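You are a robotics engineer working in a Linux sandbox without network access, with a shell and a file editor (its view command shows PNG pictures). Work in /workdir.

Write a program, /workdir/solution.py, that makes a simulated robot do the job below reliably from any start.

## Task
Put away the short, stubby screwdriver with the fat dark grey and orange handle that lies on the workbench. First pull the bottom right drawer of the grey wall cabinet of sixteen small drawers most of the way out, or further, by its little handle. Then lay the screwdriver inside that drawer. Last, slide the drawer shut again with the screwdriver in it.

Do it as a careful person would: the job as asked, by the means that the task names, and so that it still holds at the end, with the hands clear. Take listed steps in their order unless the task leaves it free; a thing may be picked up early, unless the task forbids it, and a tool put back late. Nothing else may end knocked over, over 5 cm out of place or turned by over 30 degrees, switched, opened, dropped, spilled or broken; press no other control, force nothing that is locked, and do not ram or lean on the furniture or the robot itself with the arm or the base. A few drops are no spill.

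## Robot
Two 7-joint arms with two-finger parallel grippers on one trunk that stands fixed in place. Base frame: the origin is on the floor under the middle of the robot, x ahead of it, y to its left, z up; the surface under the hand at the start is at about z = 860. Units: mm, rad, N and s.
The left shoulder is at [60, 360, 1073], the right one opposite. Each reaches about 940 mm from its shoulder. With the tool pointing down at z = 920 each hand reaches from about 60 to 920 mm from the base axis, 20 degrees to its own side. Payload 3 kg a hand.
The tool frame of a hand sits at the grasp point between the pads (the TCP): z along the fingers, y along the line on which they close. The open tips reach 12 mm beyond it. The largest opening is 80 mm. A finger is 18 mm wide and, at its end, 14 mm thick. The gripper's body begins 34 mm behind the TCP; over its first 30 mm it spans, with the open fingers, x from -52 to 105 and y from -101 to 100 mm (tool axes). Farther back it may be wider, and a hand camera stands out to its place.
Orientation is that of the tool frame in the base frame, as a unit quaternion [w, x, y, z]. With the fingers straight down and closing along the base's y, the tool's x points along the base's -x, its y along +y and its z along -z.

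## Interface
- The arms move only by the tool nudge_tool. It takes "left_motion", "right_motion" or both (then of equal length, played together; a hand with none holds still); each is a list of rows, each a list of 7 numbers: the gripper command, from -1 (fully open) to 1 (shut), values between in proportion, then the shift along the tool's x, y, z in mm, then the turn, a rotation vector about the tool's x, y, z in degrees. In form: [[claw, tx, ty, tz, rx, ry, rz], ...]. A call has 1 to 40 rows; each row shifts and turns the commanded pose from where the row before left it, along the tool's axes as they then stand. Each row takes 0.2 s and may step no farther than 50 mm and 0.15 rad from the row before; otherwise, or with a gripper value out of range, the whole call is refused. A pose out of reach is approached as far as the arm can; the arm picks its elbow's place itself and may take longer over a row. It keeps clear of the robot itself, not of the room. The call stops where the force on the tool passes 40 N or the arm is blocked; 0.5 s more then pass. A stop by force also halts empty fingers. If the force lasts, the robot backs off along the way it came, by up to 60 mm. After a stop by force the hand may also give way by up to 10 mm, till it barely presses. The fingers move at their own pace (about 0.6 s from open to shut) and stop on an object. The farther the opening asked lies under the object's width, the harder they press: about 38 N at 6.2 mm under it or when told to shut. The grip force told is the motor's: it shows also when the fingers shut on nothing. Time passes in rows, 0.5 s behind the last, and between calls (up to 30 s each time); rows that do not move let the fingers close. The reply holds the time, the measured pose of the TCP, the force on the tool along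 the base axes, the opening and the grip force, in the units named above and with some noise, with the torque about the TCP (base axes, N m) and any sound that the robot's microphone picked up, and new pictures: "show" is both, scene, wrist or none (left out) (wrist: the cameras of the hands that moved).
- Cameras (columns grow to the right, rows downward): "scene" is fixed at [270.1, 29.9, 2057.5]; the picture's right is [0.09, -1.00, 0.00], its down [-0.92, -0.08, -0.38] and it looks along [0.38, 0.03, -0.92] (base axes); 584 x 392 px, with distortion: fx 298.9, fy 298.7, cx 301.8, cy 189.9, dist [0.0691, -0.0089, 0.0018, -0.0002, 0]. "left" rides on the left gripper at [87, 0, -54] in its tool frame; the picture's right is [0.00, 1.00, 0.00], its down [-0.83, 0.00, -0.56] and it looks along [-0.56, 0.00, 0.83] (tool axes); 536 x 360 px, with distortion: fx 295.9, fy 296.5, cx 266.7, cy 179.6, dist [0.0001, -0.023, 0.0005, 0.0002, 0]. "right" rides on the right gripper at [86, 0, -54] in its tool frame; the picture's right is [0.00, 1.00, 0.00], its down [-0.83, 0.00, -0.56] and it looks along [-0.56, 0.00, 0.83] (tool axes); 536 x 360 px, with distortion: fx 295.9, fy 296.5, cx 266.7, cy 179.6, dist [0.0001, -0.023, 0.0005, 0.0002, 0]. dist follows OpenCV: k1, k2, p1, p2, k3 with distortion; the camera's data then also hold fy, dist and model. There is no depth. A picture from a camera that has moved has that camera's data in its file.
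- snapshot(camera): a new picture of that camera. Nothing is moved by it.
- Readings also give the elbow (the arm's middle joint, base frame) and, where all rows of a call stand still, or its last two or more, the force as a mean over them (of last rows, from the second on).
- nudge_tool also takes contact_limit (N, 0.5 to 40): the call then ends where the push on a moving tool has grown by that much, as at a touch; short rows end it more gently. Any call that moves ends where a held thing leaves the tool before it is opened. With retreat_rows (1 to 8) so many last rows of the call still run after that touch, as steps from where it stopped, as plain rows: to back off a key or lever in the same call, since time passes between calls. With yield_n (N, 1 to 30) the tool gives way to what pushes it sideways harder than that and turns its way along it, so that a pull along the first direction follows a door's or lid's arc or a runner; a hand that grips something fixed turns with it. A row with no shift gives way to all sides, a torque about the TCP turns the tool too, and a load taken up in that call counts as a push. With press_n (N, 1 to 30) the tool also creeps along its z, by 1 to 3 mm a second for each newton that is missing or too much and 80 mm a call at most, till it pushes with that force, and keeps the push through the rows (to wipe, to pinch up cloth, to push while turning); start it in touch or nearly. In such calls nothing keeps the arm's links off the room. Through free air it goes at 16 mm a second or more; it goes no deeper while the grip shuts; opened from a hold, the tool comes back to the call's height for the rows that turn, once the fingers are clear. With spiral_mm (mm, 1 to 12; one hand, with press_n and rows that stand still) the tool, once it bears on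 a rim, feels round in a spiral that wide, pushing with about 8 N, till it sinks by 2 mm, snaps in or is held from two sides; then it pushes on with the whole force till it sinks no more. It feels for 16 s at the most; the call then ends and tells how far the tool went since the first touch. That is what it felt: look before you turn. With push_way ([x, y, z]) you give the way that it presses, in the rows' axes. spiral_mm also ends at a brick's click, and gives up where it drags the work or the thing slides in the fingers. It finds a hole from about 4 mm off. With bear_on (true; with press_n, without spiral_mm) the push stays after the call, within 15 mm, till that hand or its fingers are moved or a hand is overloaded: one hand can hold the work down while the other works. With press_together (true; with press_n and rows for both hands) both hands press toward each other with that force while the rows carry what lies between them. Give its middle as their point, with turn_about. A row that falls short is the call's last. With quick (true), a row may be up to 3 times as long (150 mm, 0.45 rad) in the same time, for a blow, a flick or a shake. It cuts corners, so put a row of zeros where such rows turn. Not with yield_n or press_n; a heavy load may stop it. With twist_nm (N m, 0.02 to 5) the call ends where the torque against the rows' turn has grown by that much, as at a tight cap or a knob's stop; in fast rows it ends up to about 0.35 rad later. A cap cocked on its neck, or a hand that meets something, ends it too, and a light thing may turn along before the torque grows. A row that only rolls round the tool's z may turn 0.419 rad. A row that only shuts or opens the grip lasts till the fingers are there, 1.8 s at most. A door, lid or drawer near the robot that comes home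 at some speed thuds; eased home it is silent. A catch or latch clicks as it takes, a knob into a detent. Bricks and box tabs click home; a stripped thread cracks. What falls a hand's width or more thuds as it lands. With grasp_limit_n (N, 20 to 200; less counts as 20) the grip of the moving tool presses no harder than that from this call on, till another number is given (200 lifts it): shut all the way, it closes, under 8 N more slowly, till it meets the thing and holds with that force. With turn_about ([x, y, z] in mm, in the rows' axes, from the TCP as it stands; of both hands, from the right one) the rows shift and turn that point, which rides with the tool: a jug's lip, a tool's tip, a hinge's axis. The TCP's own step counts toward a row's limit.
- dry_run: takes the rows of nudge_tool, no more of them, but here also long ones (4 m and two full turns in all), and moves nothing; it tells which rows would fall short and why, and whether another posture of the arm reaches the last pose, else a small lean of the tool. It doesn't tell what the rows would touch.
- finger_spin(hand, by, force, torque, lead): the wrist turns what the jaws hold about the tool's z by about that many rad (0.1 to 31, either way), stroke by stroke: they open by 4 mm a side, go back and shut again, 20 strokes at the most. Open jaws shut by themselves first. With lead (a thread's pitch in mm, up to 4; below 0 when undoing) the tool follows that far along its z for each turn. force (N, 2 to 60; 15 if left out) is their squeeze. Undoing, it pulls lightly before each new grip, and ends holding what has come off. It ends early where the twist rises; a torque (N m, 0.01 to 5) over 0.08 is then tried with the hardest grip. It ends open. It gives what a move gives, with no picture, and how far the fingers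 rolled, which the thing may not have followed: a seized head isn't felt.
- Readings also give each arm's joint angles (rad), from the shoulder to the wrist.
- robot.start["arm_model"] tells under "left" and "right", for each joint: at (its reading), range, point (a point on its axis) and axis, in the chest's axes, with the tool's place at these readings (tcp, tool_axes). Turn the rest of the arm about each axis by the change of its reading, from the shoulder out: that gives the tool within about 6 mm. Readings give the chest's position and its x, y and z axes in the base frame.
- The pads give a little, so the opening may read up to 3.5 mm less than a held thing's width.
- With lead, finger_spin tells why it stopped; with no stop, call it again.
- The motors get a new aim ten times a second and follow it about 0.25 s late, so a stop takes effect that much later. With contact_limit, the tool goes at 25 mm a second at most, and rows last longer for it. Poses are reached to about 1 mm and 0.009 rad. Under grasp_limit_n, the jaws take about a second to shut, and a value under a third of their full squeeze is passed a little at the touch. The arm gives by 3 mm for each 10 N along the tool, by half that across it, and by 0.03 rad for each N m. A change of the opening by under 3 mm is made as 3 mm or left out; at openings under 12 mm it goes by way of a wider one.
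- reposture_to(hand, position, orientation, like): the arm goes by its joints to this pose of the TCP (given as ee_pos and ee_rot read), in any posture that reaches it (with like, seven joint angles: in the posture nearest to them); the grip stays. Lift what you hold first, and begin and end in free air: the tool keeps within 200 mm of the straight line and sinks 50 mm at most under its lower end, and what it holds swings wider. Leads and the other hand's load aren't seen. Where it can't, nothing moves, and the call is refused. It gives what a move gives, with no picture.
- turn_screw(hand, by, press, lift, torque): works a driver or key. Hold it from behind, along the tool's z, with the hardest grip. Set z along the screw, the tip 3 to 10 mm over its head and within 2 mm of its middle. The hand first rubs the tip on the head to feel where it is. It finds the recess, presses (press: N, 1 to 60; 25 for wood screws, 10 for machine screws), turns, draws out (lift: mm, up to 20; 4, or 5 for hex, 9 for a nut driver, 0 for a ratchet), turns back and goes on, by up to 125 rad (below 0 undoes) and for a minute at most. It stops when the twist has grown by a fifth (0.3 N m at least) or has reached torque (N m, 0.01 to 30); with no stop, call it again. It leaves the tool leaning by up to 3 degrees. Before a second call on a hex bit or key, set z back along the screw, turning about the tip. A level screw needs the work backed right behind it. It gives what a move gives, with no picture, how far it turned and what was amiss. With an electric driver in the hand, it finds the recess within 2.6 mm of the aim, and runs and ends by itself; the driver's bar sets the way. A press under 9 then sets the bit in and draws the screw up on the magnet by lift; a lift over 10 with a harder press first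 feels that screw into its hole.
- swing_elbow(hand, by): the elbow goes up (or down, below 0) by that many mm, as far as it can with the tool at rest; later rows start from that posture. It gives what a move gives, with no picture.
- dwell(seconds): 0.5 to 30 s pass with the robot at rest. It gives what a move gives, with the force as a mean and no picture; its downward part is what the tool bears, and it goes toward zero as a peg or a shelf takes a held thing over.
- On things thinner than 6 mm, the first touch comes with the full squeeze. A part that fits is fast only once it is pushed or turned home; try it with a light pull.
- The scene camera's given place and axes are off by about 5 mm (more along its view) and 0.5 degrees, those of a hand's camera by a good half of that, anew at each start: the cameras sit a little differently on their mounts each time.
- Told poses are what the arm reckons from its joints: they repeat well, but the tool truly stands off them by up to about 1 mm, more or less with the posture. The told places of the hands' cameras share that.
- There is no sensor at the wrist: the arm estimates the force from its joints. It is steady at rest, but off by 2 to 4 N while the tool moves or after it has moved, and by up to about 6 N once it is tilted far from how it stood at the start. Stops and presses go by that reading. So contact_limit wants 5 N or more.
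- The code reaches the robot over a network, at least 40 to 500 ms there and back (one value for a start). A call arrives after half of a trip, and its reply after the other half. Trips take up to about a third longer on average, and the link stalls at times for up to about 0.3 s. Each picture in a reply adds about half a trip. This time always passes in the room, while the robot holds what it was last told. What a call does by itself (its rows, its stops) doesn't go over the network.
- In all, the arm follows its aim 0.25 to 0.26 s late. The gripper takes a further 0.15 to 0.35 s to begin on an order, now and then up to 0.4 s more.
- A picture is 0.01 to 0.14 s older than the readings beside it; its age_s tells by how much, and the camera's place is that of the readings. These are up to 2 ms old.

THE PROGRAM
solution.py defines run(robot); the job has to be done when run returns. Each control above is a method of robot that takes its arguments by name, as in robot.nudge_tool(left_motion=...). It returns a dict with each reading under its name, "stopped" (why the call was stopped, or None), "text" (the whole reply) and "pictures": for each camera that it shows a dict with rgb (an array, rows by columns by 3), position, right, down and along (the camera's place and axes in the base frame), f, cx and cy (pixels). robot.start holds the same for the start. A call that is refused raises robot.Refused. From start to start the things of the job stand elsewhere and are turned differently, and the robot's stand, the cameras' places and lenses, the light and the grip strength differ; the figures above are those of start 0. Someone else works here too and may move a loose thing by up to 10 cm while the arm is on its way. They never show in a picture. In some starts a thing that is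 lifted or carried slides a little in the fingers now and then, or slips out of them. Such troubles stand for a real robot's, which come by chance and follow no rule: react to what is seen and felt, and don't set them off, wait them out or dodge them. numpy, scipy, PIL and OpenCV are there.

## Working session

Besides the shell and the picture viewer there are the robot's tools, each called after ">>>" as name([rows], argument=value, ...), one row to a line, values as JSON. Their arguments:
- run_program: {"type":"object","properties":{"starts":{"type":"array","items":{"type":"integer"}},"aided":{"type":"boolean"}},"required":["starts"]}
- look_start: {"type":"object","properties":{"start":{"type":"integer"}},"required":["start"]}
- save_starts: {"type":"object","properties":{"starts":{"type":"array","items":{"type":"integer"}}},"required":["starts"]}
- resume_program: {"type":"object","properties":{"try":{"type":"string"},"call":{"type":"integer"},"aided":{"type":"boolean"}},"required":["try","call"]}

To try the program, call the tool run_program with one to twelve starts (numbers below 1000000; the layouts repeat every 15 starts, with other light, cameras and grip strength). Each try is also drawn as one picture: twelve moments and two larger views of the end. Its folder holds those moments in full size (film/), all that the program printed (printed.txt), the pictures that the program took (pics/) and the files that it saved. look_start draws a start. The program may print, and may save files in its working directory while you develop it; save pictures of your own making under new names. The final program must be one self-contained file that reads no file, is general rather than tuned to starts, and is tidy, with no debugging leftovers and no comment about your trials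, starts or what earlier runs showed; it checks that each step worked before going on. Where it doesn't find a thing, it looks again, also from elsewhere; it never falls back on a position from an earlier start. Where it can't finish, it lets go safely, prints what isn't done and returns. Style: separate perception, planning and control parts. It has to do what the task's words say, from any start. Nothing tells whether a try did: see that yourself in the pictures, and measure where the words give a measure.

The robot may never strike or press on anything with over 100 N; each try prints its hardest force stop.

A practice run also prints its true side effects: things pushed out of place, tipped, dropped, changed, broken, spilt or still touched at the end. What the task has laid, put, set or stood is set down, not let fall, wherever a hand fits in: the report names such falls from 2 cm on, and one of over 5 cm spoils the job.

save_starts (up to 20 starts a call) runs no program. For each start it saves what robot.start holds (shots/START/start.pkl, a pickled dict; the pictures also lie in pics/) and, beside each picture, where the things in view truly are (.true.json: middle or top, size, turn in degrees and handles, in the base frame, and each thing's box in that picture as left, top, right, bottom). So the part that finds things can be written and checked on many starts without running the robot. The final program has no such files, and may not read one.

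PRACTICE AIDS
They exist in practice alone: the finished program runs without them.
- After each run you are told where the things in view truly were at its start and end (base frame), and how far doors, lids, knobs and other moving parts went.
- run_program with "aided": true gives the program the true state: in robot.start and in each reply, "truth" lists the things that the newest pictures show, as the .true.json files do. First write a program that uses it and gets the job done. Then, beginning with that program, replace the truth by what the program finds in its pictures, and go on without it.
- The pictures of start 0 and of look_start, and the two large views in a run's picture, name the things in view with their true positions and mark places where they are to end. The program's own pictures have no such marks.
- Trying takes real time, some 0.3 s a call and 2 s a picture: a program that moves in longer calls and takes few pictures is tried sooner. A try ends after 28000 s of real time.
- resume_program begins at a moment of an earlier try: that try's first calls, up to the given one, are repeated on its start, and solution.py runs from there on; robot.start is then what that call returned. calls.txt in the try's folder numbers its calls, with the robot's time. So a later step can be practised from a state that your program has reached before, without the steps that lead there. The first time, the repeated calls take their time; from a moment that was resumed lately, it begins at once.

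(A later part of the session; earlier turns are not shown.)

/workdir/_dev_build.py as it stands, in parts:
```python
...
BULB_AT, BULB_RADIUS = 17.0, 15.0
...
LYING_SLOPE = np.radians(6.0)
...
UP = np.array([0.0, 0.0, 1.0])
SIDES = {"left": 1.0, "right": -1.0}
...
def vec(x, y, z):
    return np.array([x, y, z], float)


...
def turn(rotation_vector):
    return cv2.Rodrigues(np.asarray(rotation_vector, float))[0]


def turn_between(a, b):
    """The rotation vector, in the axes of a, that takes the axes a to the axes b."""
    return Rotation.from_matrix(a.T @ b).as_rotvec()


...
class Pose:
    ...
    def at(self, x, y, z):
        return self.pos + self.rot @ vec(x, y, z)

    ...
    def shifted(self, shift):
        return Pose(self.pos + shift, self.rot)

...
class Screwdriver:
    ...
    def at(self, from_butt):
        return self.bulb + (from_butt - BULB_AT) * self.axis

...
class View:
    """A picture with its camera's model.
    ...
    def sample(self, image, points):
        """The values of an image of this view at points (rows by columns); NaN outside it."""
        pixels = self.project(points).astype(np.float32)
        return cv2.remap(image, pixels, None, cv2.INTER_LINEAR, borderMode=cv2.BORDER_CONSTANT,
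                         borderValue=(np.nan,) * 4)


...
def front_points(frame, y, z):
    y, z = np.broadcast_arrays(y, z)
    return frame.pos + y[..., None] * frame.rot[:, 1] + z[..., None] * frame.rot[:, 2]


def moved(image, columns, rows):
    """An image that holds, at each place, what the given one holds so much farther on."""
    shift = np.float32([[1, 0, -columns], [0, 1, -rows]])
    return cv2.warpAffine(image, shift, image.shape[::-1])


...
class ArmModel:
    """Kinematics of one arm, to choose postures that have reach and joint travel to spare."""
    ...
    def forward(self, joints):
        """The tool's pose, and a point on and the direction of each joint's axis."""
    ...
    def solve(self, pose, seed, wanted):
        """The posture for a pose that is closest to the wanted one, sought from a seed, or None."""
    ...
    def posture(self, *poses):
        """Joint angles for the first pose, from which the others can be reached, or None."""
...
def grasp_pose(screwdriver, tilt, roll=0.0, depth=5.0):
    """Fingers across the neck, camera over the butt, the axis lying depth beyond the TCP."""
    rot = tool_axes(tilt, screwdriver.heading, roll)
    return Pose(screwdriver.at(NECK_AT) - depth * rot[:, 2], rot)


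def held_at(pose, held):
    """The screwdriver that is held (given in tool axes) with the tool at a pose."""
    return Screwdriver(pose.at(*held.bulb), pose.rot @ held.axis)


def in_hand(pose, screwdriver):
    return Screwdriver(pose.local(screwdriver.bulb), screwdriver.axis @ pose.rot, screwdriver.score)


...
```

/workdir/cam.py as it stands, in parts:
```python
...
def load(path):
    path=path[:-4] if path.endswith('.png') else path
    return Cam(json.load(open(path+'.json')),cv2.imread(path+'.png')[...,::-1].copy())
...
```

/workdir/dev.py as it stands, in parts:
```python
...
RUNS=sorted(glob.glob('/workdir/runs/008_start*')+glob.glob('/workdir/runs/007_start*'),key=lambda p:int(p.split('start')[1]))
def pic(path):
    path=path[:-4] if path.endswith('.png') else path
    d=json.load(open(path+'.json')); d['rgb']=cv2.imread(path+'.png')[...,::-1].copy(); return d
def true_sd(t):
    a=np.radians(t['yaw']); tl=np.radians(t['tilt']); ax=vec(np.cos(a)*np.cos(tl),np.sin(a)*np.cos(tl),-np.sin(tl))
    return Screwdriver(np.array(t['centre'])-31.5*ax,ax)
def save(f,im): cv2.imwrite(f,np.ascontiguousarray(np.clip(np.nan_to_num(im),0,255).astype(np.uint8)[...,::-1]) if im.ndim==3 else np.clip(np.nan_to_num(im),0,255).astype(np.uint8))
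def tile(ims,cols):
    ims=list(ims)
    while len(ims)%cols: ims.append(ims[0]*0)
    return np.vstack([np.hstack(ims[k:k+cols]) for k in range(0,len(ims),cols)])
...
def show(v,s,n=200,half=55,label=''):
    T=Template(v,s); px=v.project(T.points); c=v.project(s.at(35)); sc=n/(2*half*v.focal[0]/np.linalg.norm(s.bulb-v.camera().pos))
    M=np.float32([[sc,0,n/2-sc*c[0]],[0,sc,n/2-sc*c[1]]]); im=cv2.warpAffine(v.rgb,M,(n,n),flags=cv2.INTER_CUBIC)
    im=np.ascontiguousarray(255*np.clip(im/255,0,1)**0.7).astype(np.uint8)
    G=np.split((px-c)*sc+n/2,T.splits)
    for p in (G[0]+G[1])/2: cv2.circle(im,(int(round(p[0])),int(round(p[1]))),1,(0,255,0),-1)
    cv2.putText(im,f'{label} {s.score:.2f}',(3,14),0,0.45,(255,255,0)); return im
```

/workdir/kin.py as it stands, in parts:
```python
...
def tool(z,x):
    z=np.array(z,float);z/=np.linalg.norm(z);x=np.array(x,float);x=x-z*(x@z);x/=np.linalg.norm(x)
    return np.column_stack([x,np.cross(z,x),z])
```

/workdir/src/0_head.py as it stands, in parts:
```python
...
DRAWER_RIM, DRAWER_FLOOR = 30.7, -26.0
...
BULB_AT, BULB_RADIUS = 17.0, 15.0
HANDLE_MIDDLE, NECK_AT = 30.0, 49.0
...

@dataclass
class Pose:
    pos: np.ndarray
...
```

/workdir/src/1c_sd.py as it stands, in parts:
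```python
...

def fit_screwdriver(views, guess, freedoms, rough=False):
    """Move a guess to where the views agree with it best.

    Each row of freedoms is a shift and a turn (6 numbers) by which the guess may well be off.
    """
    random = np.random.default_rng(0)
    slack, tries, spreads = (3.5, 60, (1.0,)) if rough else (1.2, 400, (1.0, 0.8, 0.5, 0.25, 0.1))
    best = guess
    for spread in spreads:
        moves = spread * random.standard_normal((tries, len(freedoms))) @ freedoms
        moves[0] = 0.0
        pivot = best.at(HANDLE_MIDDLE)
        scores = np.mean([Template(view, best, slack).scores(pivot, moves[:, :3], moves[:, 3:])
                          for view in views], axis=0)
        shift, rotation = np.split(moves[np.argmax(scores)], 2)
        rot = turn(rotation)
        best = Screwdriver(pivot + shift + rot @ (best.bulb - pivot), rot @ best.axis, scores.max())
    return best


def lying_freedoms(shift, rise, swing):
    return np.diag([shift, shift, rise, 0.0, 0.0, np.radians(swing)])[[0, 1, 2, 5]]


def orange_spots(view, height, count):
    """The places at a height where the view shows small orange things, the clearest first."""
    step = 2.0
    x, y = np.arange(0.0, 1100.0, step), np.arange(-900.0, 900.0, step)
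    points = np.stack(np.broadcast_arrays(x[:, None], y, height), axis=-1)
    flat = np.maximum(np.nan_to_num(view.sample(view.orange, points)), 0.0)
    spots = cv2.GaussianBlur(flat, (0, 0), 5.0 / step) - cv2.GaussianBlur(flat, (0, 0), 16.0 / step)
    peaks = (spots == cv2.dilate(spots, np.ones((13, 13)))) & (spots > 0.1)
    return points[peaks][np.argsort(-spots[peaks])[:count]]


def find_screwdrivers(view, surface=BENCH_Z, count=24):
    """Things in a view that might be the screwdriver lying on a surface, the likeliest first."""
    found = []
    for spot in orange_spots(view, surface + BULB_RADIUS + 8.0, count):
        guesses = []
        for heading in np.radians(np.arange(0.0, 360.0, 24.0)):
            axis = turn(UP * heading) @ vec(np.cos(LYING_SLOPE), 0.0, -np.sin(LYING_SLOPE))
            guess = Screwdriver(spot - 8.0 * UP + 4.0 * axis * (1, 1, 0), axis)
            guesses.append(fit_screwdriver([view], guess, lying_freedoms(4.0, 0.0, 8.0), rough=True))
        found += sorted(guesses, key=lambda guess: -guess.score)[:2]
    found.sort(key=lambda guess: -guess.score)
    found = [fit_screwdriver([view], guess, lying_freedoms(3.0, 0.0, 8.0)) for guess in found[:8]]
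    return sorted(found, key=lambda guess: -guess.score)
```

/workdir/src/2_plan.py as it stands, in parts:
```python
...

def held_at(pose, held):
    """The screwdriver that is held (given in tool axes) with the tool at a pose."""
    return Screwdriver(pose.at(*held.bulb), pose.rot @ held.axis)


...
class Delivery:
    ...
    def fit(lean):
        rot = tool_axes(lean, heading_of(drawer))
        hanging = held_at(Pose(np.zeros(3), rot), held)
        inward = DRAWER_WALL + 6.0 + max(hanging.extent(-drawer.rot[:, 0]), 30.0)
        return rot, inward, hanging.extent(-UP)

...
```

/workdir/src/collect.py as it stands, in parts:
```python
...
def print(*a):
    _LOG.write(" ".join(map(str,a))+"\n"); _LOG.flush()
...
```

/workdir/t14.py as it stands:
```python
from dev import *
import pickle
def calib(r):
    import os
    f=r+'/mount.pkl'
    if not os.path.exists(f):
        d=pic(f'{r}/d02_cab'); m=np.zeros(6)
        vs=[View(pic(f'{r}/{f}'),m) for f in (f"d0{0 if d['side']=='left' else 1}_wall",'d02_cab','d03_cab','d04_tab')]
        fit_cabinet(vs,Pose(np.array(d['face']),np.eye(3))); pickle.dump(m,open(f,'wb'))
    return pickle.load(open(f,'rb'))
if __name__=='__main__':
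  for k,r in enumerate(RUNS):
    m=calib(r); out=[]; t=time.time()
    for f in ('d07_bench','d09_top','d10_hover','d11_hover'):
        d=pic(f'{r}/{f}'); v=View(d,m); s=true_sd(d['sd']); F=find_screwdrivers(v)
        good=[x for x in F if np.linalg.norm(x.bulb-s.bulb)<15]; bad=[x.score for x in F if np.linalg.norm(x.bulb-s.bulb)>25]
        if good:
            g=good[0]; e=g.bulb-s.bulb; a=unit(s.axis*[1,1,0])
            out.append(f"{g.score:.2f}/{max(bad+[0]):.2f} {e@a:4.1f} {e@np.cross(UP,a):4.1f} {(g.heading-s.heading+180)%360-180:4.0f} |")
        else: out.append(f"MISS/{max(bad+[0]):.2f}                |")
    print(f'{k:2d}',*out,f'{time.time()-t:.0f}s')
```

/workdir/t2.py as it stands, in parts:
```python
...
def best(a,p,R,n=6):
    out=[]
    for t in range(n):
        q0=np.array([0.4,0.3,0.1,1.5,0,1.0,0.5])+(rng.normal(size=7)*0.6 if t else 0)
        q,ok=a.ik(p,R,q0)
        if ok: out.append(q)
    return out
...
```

```bash
cd /workdir && cat >> src/1c_sd.py <<'E'
def find_in_hand(view, tool, expected):
    """The screwdriver between the fingers, which may have slid or swung from where expected."""
    x, y, z = tool.rot.T
    still = np.zeros(3)
    freedoms = np.array([np.r_[5.0 * x, still], np.r_[1.0 * y, still], np.r_[4.0 * z, still],
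                         np.r_[still, 0.15 * y], np.r_[still, 0.03 * z]])
    guesses = []
    for slide in (0.0, -12.0, 12.0):
        for swing in (0.0, -0.4, 0.4, 0.8):
            rot = turn(-swing * y)
            bulb = tool.pos + rot @ (expected.at(BULB_AT + slide) - tool.pos)
            guesses.append(fit_screwdriver([view], Screwdriver(bulb, rot @ expected.axis), freedoms, True))
    guesses = [expected] + sorted(guesses, key=lambda guess: -guess.score)[:3]
    return max((fit_screwdriver([view], guess, freedoms) for guess in guesses),
               key=lambda guess: guess.score)


E
cat > t16.py <<'E'
from t14 import *
ims=[]
for k,r in enumerate(RUNS):
    m=calib(r); out=[]
    d=pic(f'{r}/d13_held'); tool=Pose(np.array(d['tool_pos']),np.array(d['tool_rot'])); H=in_hand(tool,true_sd(d['sd']))
    out.append(f'{H.bulb[[0,2]]} {np.degrees(np.arcsin(H.axis[2])):.0f} :')
    for f in ('d13_held','d14_held','d15_held','d16_low'):
        d=pic(f'{r}/{f}'); v=View(d,m); tool=Pose(np.array(d['tool_pos']),np.array(d['tool_rot']))
        g=find_in_hand(v,tool,held_at(tool,H)); h=in_hand(tool,g); e=h.bulb-H.bulb
        out.append(f"{g.score:.2f} {e[0]:4.1f} {e[2]:4.1f} {np.degrees(np.arcsin(h.axis[2])-np.arcsin(H.axis[2])):4.0f} |")
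        if k in (0,1,3,4,7,9,11,12): ims.append(show(v,g,half=42,label=str(k)))
    print(f'{k:2d}',*out)
save('viz/m1.png',tile(sum([ims[j::4] for j in range(4)],[]),8))
E
python3 t16.py
```

```text
 0 [32.89  7.81] -2 : 0.92  0.7 -3.4   34 | 0.80 -1.5  0.4   -2 | 0.91  0.7 -3.0   29 | 0.08 31.7  2.2  -22 |
 1 [31.82  7.  ] -2 : 0.92  0.2 -0.5   25 | 0.93  0.6  1.0   -3 | 0.93  0.8  1.2   -3 | 0.01  0.8 -0.0    1 |
 2 [31.61  7.08] -1 : 0.81 -3.6  2.0   50 | 0.90 -0.2  0.9   -4 | 0.88  0.6  0.6   -2 | 0.17 33.4 10.9  -57 |
 3 [32.85  8.09] -2 : 0.81 -0.8 -2.2    4 | 0.86 -2.3  0.8   -6 | 0.81 -0.5 -2.4   -0 | 0.18 31.6  3.1  -28 |
 4 [32.76  6.67] -2 : 0.79  1.0 -1.4   27 | 0.83 -0.9  1.5   -4 | 0.79 -0.1  0.6   -3 | 0.15 24.9 13.6  -43 |
 5 [32.92  6.63] -2 : 0.82 -1.5  2.1   -1 | 0.88 -1.3  4.0   -3 | 0.86 -0.6  3.2   -1 | 0.17 33.7 -1.3  -45 |
 6 [33.09  6.71] -2 : 0.90  0.8 -2.8   32 | 0.88  2.3 -4.9    6 | 0.87  0.7  0.7   -2 | 0.01  0.8 -0.3   26 |
 7 [32.14  7.03] -1 : 0.93 -0.6  1.8   27 | 0.95  2.4 -2.6   30 | 0.89 -0.4  4.0   -7 | 0.18 33.1 11.6  -55 |
 8 [32.09  6.31] -2 : 0.77  1.3  1.3   -2 | 0.87  0.2  1.5   -2 | 0.87  0.6  1.2   -1 | 0.15 31.1 -1.2  -43 |
 9 [31.59  9.4 ] -6 : 0.78  2.8 -6.6   37 | 0.89  3.3 -10.2   10 | 0.87 -0.1 -0.8   -6 | 0.03 17.2 12.8  -29 |
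10 [33.74  7.35] -2 : 0.87 -1.2 -2.2   29 | 0.96  1.8 -4.7   30 | 0.86 -2.7  2.5   -6 | 0.19 29.9 -0.8  -42 |
11 [32.08  6.65] -2 : 0.76  3.0 -5.7   31 | 0.89 -1.4  2.1   -5 | 0.88 -1.5  2.9   -5 | 0.17 35.0  2.3  -37 |
12 [31.83  6.66] -2 : 0.75 -0.8  1.7   -2 | 0.87  1.7  1.1   -0 | 0.80  1.4  2.0    1 | 0.05 32.0  8.9  -28 |
13 [32.79  7.02] -2 : 0.89  1.2 -0.5   30 | 0.80  1.4  1.4   -0 | 0.88  1.6  1.6   -1 | 0.18 30.4 14.5  -40 |
```

View /workdir/viz/m1.png

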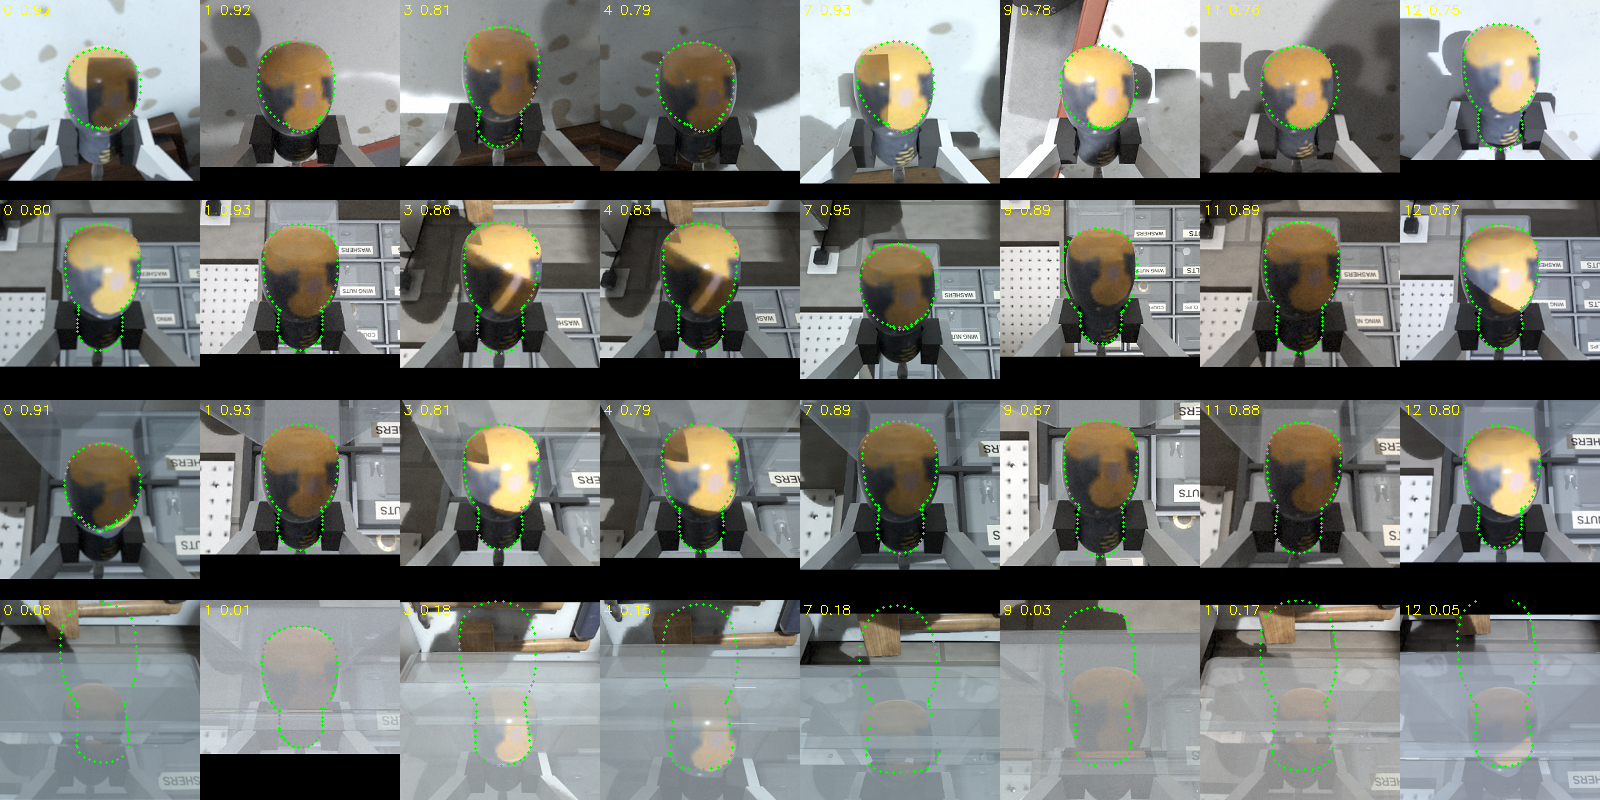

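```bash
cd /workdir && cat > t17.py <<'E'
from t14 import *
ims=[]
for f in ('d18_in','d19_in','d20_in','d21_shut','d22_shut'):
  for k in (0,1,3,6,9,11,12,13):
    r=RUNS[k]; d=pic(f'{r}/{f}'); v=View(d,calib(r)); s=true_sd(pic(f'{r}/d19_in')['sd'])
    if 'shut' in f: s=Screwdriver(s.bulb+[124.5,0,0],s.axis)
    ims.append(show(v,s,half=70,label=f'{k} {np.nanmax(v.sample(cv2.GaussianBlur(v.orange,(0,0),3),s.bulb[None,None]+np.mgrid[-1:2,-1:2,-1:2].reshape(3,-1).T[None]*8.)):.2f}'))
save('viz/m1.png',tile(ims,8))
print([ (true_sd(pic(f'{r}/d19_in')['sd']).bulb-pic(f'{r}/d19_in')['face']+[124.5,0,0]).round() for r in RUNS])
E
python3 t17.py
```

```text
[array([ 35.,   1., -12.]), array([ 44.,   0., -12.]), array([ 40.,  -1., -12.]), array([ 34.,  -1., -12.]), array([ 37.,  -1., -12.]), array([ 37.,  -1., -12.]), array([ 35.,   1., -12.]), array([ 31.,  -2., -12.]), array([ 36.,  -1., -12.]), array([ 36.,   1., -12.]), array([ 35.,  -2., -12.]), array([ 37.,  -3., -12.]), array([ 37.,  -1., -12.]), array([ 35.,  -1., -12.])]
```

View /workdir/viz/m1.png

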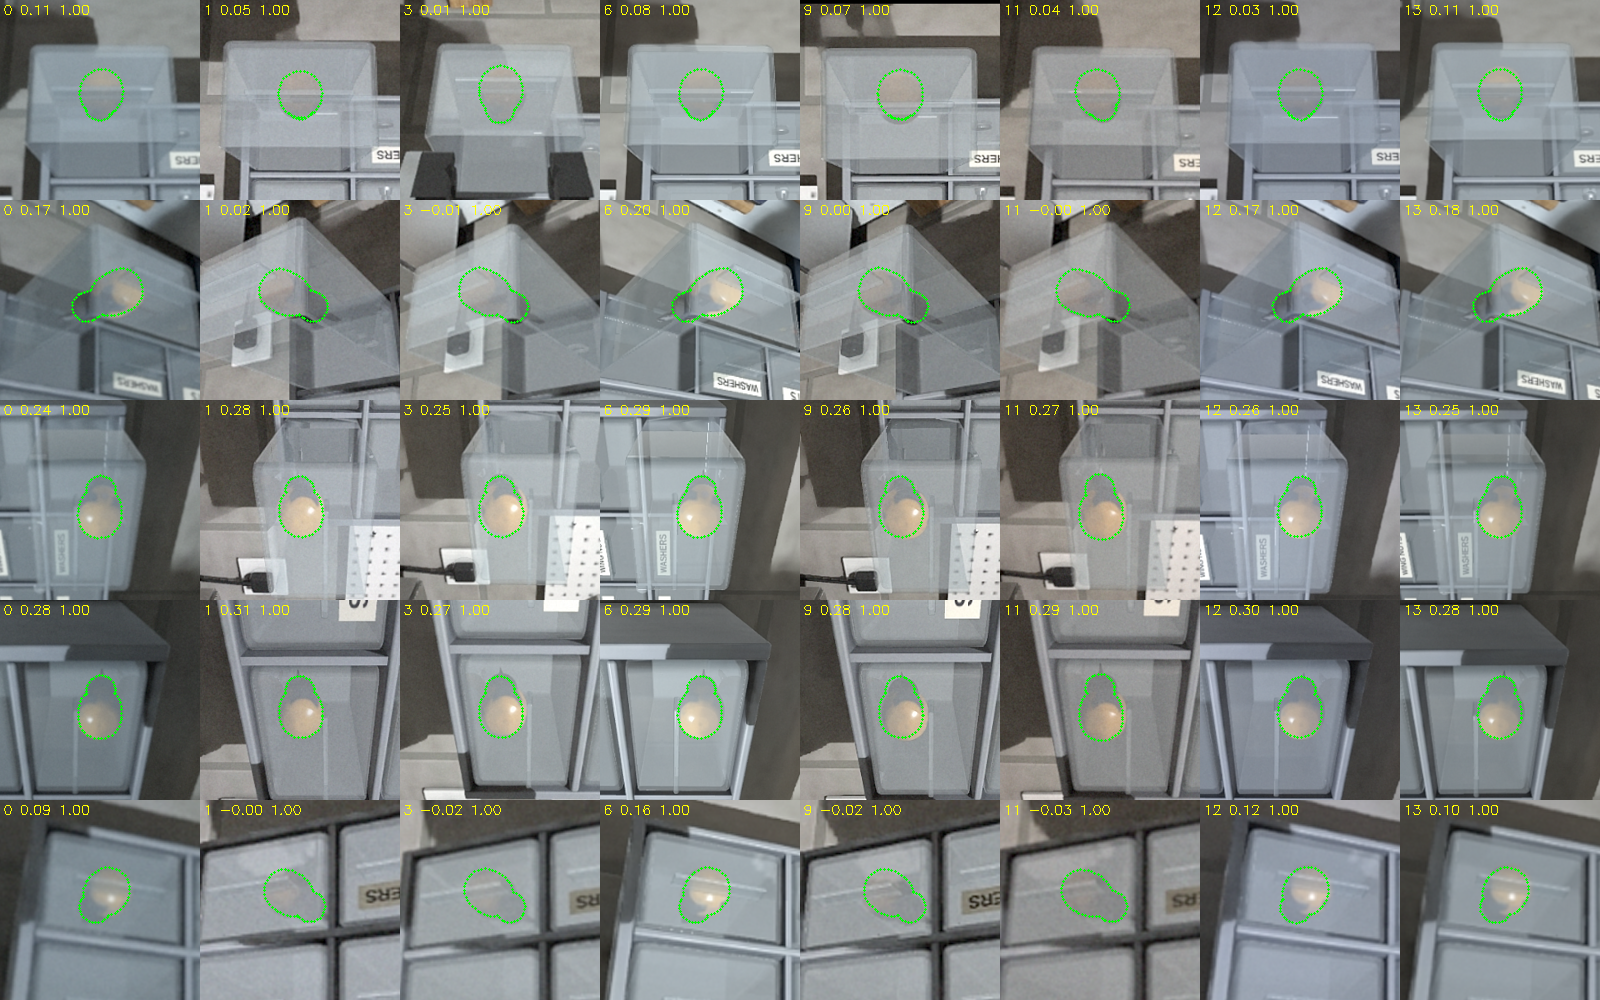

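```bash
cd /workdir && python3 - <<'E'
s=open('/workdir/src/1c_sd.py').read()
s=s.replace("def fit_screwdriver(views, guess, freedoms, rough=False):","def fit_screwdriver(views, guess, pivot, freedoms, rough=False):")
s=s.replace("Each row of freedoms is a shift and a turn (6 numbers) by which the guess may well be off.","Each row of freedoms is a shift and a turn about the pivot by which the guess may well be off.")
s=s.replace("        pivot = best.at(HANDLE_MIDDLE)\n","")
a=s.index("def lying_freedoms"); b=s.index("def orange_spots")
s=s[:a]+'''def fit_lying(views, guess, rise=0.0, rough=False):
    """Refine where a lying screwdriver is; its height too, if that may be off by rise."""
    freedoms = np.diag([3.5, 3.5, rise, 0.0, 0.0, 0.14])
    return fit_screwdriver(views, guess, guess.at(HANDLE_MIDDLE), freedoms, rough)


'''+s[b:]
s=s.replace("fit_screwdriver([view], guess, lying_freedoms(4.0, 0.0, 8.0), rough=True)","fit_lying([view], guess, rough=True)")
s=s.replace("fit_screwdriver([view], guess, lying_freedoms(3.0, 0.0, 8.0))","fit_lying([view], guess)")
a=s.index("def find_in_hand")
s=s[:a]+'''def find_in_hand(view, tool, held):
    """The screwdriver between the fingers, in tool axes; it may have slid or swung from held."""
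    x, y, z = tool.rot.T
    still = np.zeros(3)
    freedoms = np.array([np.r_[4.0 * x, still], np.r_[y, still], np.r_[0.7 * z, still],
                         np.r_[still, 0.12 * y], np.r_[still, 0.03 * z]])
    expected = held_at(tool, held)
    pinch = expected.bulb + expected.axis * ((tool.pos - expected.bulb) @ expected.axis)
    guesses = []
    for slide in (-20.0, -10.0, 0.0, 10.0):
        for swing in (-0.3, 0.0, 0.3, 0.6, 0.9):
            rot = turn(-swing * y)
            guess = Screwdriver(pinch + rot @ (expected.at(BULB_AT + slide) - pinch), rot @ expected.axis)
            guesses.append(fit_screwdriver([view], guess, pinch, freedoms, rough=True))
    guesses = [expected] + sorted(guesses, key=lambda guess: -guess.score)[:3]
    fits = [fit_screwdriver([view], guess, pinch, freedoms) for guess in guesses]
    return in_hand(tool, max(fits, key=lambda fit: fit.score - 0.004 * np.linalg.norm(fit.bulb - expected.bulb)))


def orange_in_drawer(view, drawer):
    """How clearly an orange patch shows through the walls of the drawer, near its floor."""
    y, z = np.arange(-70.0, 70.0), np.arange(-60.0, 40.0)
    inside = (np.abs(y) < 30.0) & (np.abs(z - DRAWER_FLOOR - BULB_RADIUS) < 8.0)[:, None]
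    clearest = 0.0
    for depth in (15.0, 40.0, 70.0):
        flat = view.sample(view.orange, front_points(Pose(drawer.at(depth, 0, 0), drawer.rot), y, z[:, None]))
        flat = cv2.GaussianBlur(np.nan_to_num(flat), (0, 0), 4.0)
        ring = [moved(flat, 22.0 * np.cos(a), 22.0 * np.sin(a)) for a in np.arange(8) * np.pi / 4]
        clearest = max(clearest, (flat - np.sort(ring, axis=0)[-3])[inside].max())
    return clearest


'''
open('/workdir/src/1c_sd.py','w').write(s)
# held_at / in_hand belong to geometry
s=open('/workdir/src/2_plan.py').read()
a=s.index("def held_at"); b=s.index("@dataclass\nclass Delivery")
part=s[a:b]; open('/workdir/src/2_plan.py','w').write(s[:a]+s[b:])
open('/workdir/src/0_head.py','a').write(part)
E
cat > t16.py <<'E'
from t14 import *
for k,r in enumerate(RUNS):
    m=calib(r); out=[]
    d=pic(f'{r}/d13_held'); tool=Pose(np.array(d['tool_pos']),np.array(d['tool_rot'])); H=in_hand(tool,true_sd(d['sd']))
    for f,sl,sw in (('d13_held',0,0),('d14_held',0,0),('d15_held',0,0),('d14_held',10,0),('d15_held',0,0.4)):
        d=pic(f'{r}/{f}'); v=View(d,m); tool=Pose(np.array(d['tool_pos']),np.array(d['tool_rot']))
        R=turn([0,sw,0]); p=H.at(49); G=Screwdriver(p+R@(H.at(17+sl)-p),R@H.axis)
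        h=find_in_hand(v,tool,G); e=h.bulb-H.bulb
        out.append(f"{h.score:.2f} {e[0]:4.1f} {e[2]:4.1f} {np.degrees(np.arcsin(h.axis[2])-np.arcsin(H.axis[2])):3.0f}|")
    for f,o in (('d06_open',124.5),('d05_tab',0),('d20_in',124.5),('d21_shut',0)):
        d=pic(f'{r}/{f}'); out.append(f"{orange_in_drawer(View(d,m),Pose(np.array(d['face'])-[o,0,0],np.eye(3))):.2f}")
    print(f'{k:2d}',*out)
E
python3 t16.py
```

```text
 0 0.74 -2.6  2.0  -5| 0.80 -0.4 -1.9   3| 0.90 -0.3 -0.8   1| 0.82 -0.9  0.0  -0| 0.89 -0.5 -0.5   0| 0.02 0.01 0.31 0.29
 1 0.88 -1.6  1.9  -2| 0.93  0.0  1.0  -2| 0.92  0.5  1.3  -2| 0.93  1.1 -0.0  -1| 0.93  1.4  0.4  -2| 0.01 0.01 0.36 0.34
 2 0.78  0.1  1.0  -4| 0.90  0.3  0.3  -3| 0.89  0.9  0.7  -3| 0.90  0.3  0.3  -3| 0.88  0.6  1.1  -3| 0.01 0.00 0.35 0.32
 3 0.81 -1.8 -0.9   2| 0.85 -2.6  1.0  -5| 0.82 -1.2 -2.2  -0| 0.85 -2.5  1.0  -5| 0.82 -1.3 -2.0   0| 0.01 0.00 0.32 0.32
 4 0.76 -0.5  0.3   2| 0.83 -0.9  1.7  -4| 0.78 -0.3  0.7  -3| 0.83 -0.7  1.4  -3| 0.79  0.2  0.2  -3| 0.02 0.01 0.32 0.33
 5 0.78 -0.7  1.3   0| 0.89 -0.4  2.8  -5| 0.87  0.2  3.1  -2| 0.89 -0.4  2.8  -5| 0.87  0.5  2.1  -1| 0.01 0.01 0.33 0.32
 6 0.80 -1.3  0.9  -0| 0.88  0.2  0.5  -0| 0.88  0.1  0.8  -2| 0.88  0.2  0.5  -0| 0.87  0.6  0.8  -1| 0.02 0.02 0.30 0.28
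 7 0.73 -1.0  1.7  -1| 0.88 -0.3  1.6  -4| 0.89  0.2  2.4  -4| 0.88 -0.3  1.6  -4| 0.89  0.0  2.8  -5| 0.01 0.01 0.32 0.31
 8 0.77  0.9  1.3  -2| 0.87 -0.1  1.7  -2| 0.87  0.6  1.3  -1| 0.87 -0.1  1.7  -2| 0.87  0.7  1.3  -2| 0.01 0.01 0.33 0.34
 9 0.77 -0.9 -0.5  -1| 0.87 -2.3  0.3  -4| 0.87 -0.1 -0.7  -6| 0.87 -2.3  0.3  -4| 0.87  0.3 -1.5  -2| 0.01 0.01 0.32 0.31
10 0.74 -2.5  0.7  -2| 0.89 -1.2 -0.4  -1| 0.86 -3.8  3.2  -5| 0.89 -2.0  0.8  -3| 0.86 -3.0  2.5  -5| 0.01 0.01 0.33 0.31
11 0.74 -2.1  1.3  -4| 0.89 -0.5  0.9   0| 0.88 -1.2  2.9  -6| 0.90 -0.4  1.4  -1| 0.88 -1.6  2.8  -5| 0.01 0.01 0.35 0.33
12 0.75 -0.5  1.6  -2| 0.87  1.4  1.5  -1| 0.83  1.0  2.2  -3| 0.87  1.4  1.5  -1| 0.82  1.4  2.1  -3| 0.02 0.02 0.31 0.30
13 0.85 -1.3  2.5  -1| 0.81  1.1  1.8  -0| 0.86  1.0  2.7  -3| 0.81  1.1  1.8  -0| 0.86  0.7  3.1  -4| 0.05 0.02 0.29 0.28
```

```bash
cd /workdir && cat > t18.py <<'E'
from dev import *
import pickle
st=pickle.load(open('shots/0/start.pkl','rb'))
def lying(x,y,h):
    ax=turn(UP*np.radians(h))@vec(np.cos(LYING_SLOPE),0,-np.sin(LYING_SLOPE)); return Screwdriver(vec(x,y,875)-25*ax,ax)
for side in SIDES:
    A=ArmModel(st,side); print(side, A.low,A.high)
    for x in (290,380,470):
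        row=[]
        for y in (-240,-120,0,120,240,340,440):
            s=''
            for h in range(-180,180,30):
                g=grasp_pose(lying(x,y,h),-10)
                s+='.' if A.posture(g.shifted(UP*150),g) is not None else ('o' if A.posture(g.shifted(UP*75),g) is not None else 'X')
            row.append(s)
        print(x,*row)
for k in range(15):
    t=[t for t in json.load(open(glob.glob(f'shots/{k}/pics/*scene.true.json')[0]))] 
    t=t if isinstance(t[0],dict) else json.load(open(glob.glob(f'shots/{k}/pics/*scene.true.json')[0]))['things']
    T={x['name']:x for x in t}; print(k,T['stubby screwdriver']['centre'][:2],T['stubby screwdriver']['yaw'],T['bottom right small parts cabinet drawer']['handles'][0][:2],end=' | ')
E
time python3 t18.py
```

```text
left [-2.86 -1.73 -2.86  0.1  -2.86 -0.58 -3.65] [2.86 1.73 2.86 3.04 2.86 3.12 2.08]
290 ............ ............ ............ XX......XXXX XXXXXXXXXXXX XXXXXXXXXXXX XXXXXXXXXXXX
380 ............ ............ ............ ............ XX.......X.X XXXX.....X.X XXXX......XX
470 ............ ............ ............ ............ ............ ............ ............
right [-2.86 -1.73 -2.86  0.1  -2.86 -0.58 -3.65] [2.86 1.73 2.86 3.04 2.86 3.12 2.08]
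290 XXXXXXXXXXXX XXXXX......X ............ ............ ............ ............ XXooXXXXXXXX
380 XX.X.......X ............ ............ ............ ............ ......oXXXX. XXXXXXXXXXXX
470 ............ ............ ............ ............ ............ o...oXXXXXXX XXXXXXXXXXXX
0 [448.0, 187.0] -21.0 [881.0, -56.0] | 1 [437.0, 189.0] 156.0 [931.0, 94.0] | 2 [303.0, 3.0] 159.0 [881.0, 44.0] | 3 [365.0, 255.0] -15.0 [831.0, 94.0] | 4 [362.0, 342.0] 25.0 [831.0, 94.0] | 5 [310.0, -60.0] 0.0 [881.0, 45.0] | 6 [449.0, -140.0] -72.0 [881.0, -6.0] | 7 [391.0, -47.0] -10.0 [881.0, 44.0] | 8 [301.0, -13.0] -161.0 [881.0, 45.0] | 9 [320.0, -121.0] -74.0 [931.0, 44.0] | 10 [373.0, -87.0] 4.0 [881.0, 44.0] | 11 [370.0, 133.0] 20.0 [881.0, 44.0] | 12 [337.0, 149.0] 26.0 [881.0, -5.0] | 13 [349.0, 60.0] 43.0 [881.0, -56.0] | 14 [352.0, -31.0] -89.0 [881.0, -56.0] | 
real	0m17.512s
user	0m17.438s
sys	0m0.068s
```

```bash
cd /workdir && cat > t19.py <<'E'
from dev import *
import pickle
st=pickle.load(open('shots/0/start.pkl','rb'))
def lying(x,y,h):
    ax=turn(UP*np.radians(h))@vec(np.cos(LYING_SLOPE),0,-np.sin(LYING_SLOPE)); return Screwdriver(vec(x,y,875)-25*ax,ax)
A=ArmModel(st,'left'); rng=np.random.default_rng(0)
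print(A.points,A.axes,A.zero)
for x,y,h in ((290,340,0),(290,240,0),(380,340,-150),(290,120,180)):
    g=grasp_pose(lying(x,y,h),-10); sol=[]
    for _ in range(25):
        def f(q):
            t=A.forward(q)[0]; return np.r_[t.pos-g.pos,300*turn_between(g.rot,t.rot), 0.3*np.maximum(0,0.6-np.minimum(q-A.low,A.high-q))]
        r=least_squares(f,rng.uniform(A.low,A.high)*0.7+0.15*(A.low+A.high),bounds=(A.low,A.high),max_nfev=150)
        if np.linalg.norm(r.fun[:6])<1: sol.append((np.minimum(r.x-A.low,A.high-r.x).min(),r.x))
    sol.sort(key=lambda s:-s[0]); print(x,y,h,len(sol))
    for s in sol[:4]: print('   ',round(s[0],2),s[1])
    print(A.solve(g,A.EASY,A.EASY))
E
python3 t19.py; grep -n "hover\|down\|grip" runs/007_start4/log.txt | cut -c1-200
```

```text
[[  60.07  360.09 1073.  ]
 [  60.07  360.09 1073.  ]
 [ -19.02  378.6  1378.4 ]
 [  56.27  352.59 1399.5 ]
 [ 350.25  246.53 1637.4 ]
 [ 350.25  246.53 1637.4 ]
 [ 433.44  217.41 1530.5 ]] [[ 0.    0.   -1.  ]
 [ 0.23  0.97  0.  ]
 [ 0.25 -0.06 -0.97]
 [ 0.32  0.95  0.03]
 [-0.85  0.3  -0.43]
 [ 0.33  0.94  0.  ]
 [-0.   -0.    1.  ]] [ 0.23 -0.26  0.1   1.39  0.03  2.01  0.34]
290 340 0 15
    0.04 [-0.91 -1.17  1.36  3.    1.18  1.33 -0.73]
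    0.04 [-0.91 -1.17  1.36  3.    1.18  1.33 -0.73]
    0.04 [-0.91 -1.17  1.36  3.    1.18  1.33 -0.73]
    0.04 [-0.91 -1.17  1.36  3.    1.18  1.33 -0.73]
None
290 240 0 19
    0.12 [ 2.46  1.2  -1.74  2.92  1.25  1.4  -0.43]
    0.12 [-0.67 -1.16  1.39  2.92  1.23  1.37 -0.42]
    0.12 [-0.67 -1.16  1.39  2.92  1.23  1.37 -0.42]
    0.12 [-0.67 -1.14  1.39  2.92  1.22  1.35 -0.41]
None
380 340 -150 23
    0.12 [-0.83  0.14  1.15  2.59  2.53 -0.45  1.38]
    0.1 [-0.96  0.18  1.3   2.6   2.43 -0.47  1.49]
    0.1 [ 2.19 -0.18 -1.85  2.6   2.43 -0.47  1.49]
    0.1 [ 2.19 -0.18 -1.85  2.6   2.43 -0.47  1.49]
None
290 120 180 20
    0.15 [-1.11  1.13  1.7   2.89 -1.52  1.22 -1.31]
    0.15 [-1.11  1.13  1.7   2.89 -1.52  1.22 -1.31]
    0.15 [-1.11  1.13  1.7   2.89 -1.52  1.22 -1.31]
    0.14 [-0.25 -1.13  1.53  2.9   1.41  0.98 -3.12]
None
24:t=60.0 hover ok=False left err=[ 0.1 -0.2  0. ] at=[ 358.3  336.1 1049.8] F=[ 0.5 -0.7  0.3] w=80.0 q=[0.145, -0.492, -0.073, 2.573, -0.002, 1.461, 0.091] 
25:t=63.5 hover ok=True left err=[-0.3  0.5  0.3] at=[362.8 343.  952.2] F=[-0.2 -0.2 -0.7] w=80.0 q=[0.054, -0.511, -0.028, 2.889, 0.061, 0.892, 0.428] 
26:t=67.4 down ok=True left err=[ 0.3 -0.  -0.5] at=[363.4 342.5 921.4] F=[-0.9  0.   0.5] w=41.9 q=[0.059, -0.422, -0.03, 2.918, 0.072, 0.773, 0.417] 
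27:t=72.8 down ok=True left err=[ 0.6 -0.2  0.6] at=[363.7 342.3 877.5] F=[ 0.3  1.3 -0.8] w=41.9 q=[0.072, -0.267, -0.035, 2.941, 0.094, 0.597, 0.394] 
28:t=75.0 grip ok=None left err=[ 0.5 -0.1  0.6] at=[363.6 342.4 877.5] F=[ 0.6  0.7 -0.4] w=21.4 q=[0.072, -0.267, -0.035, 2.941, 0.094, 0.597, 0.394] 
```

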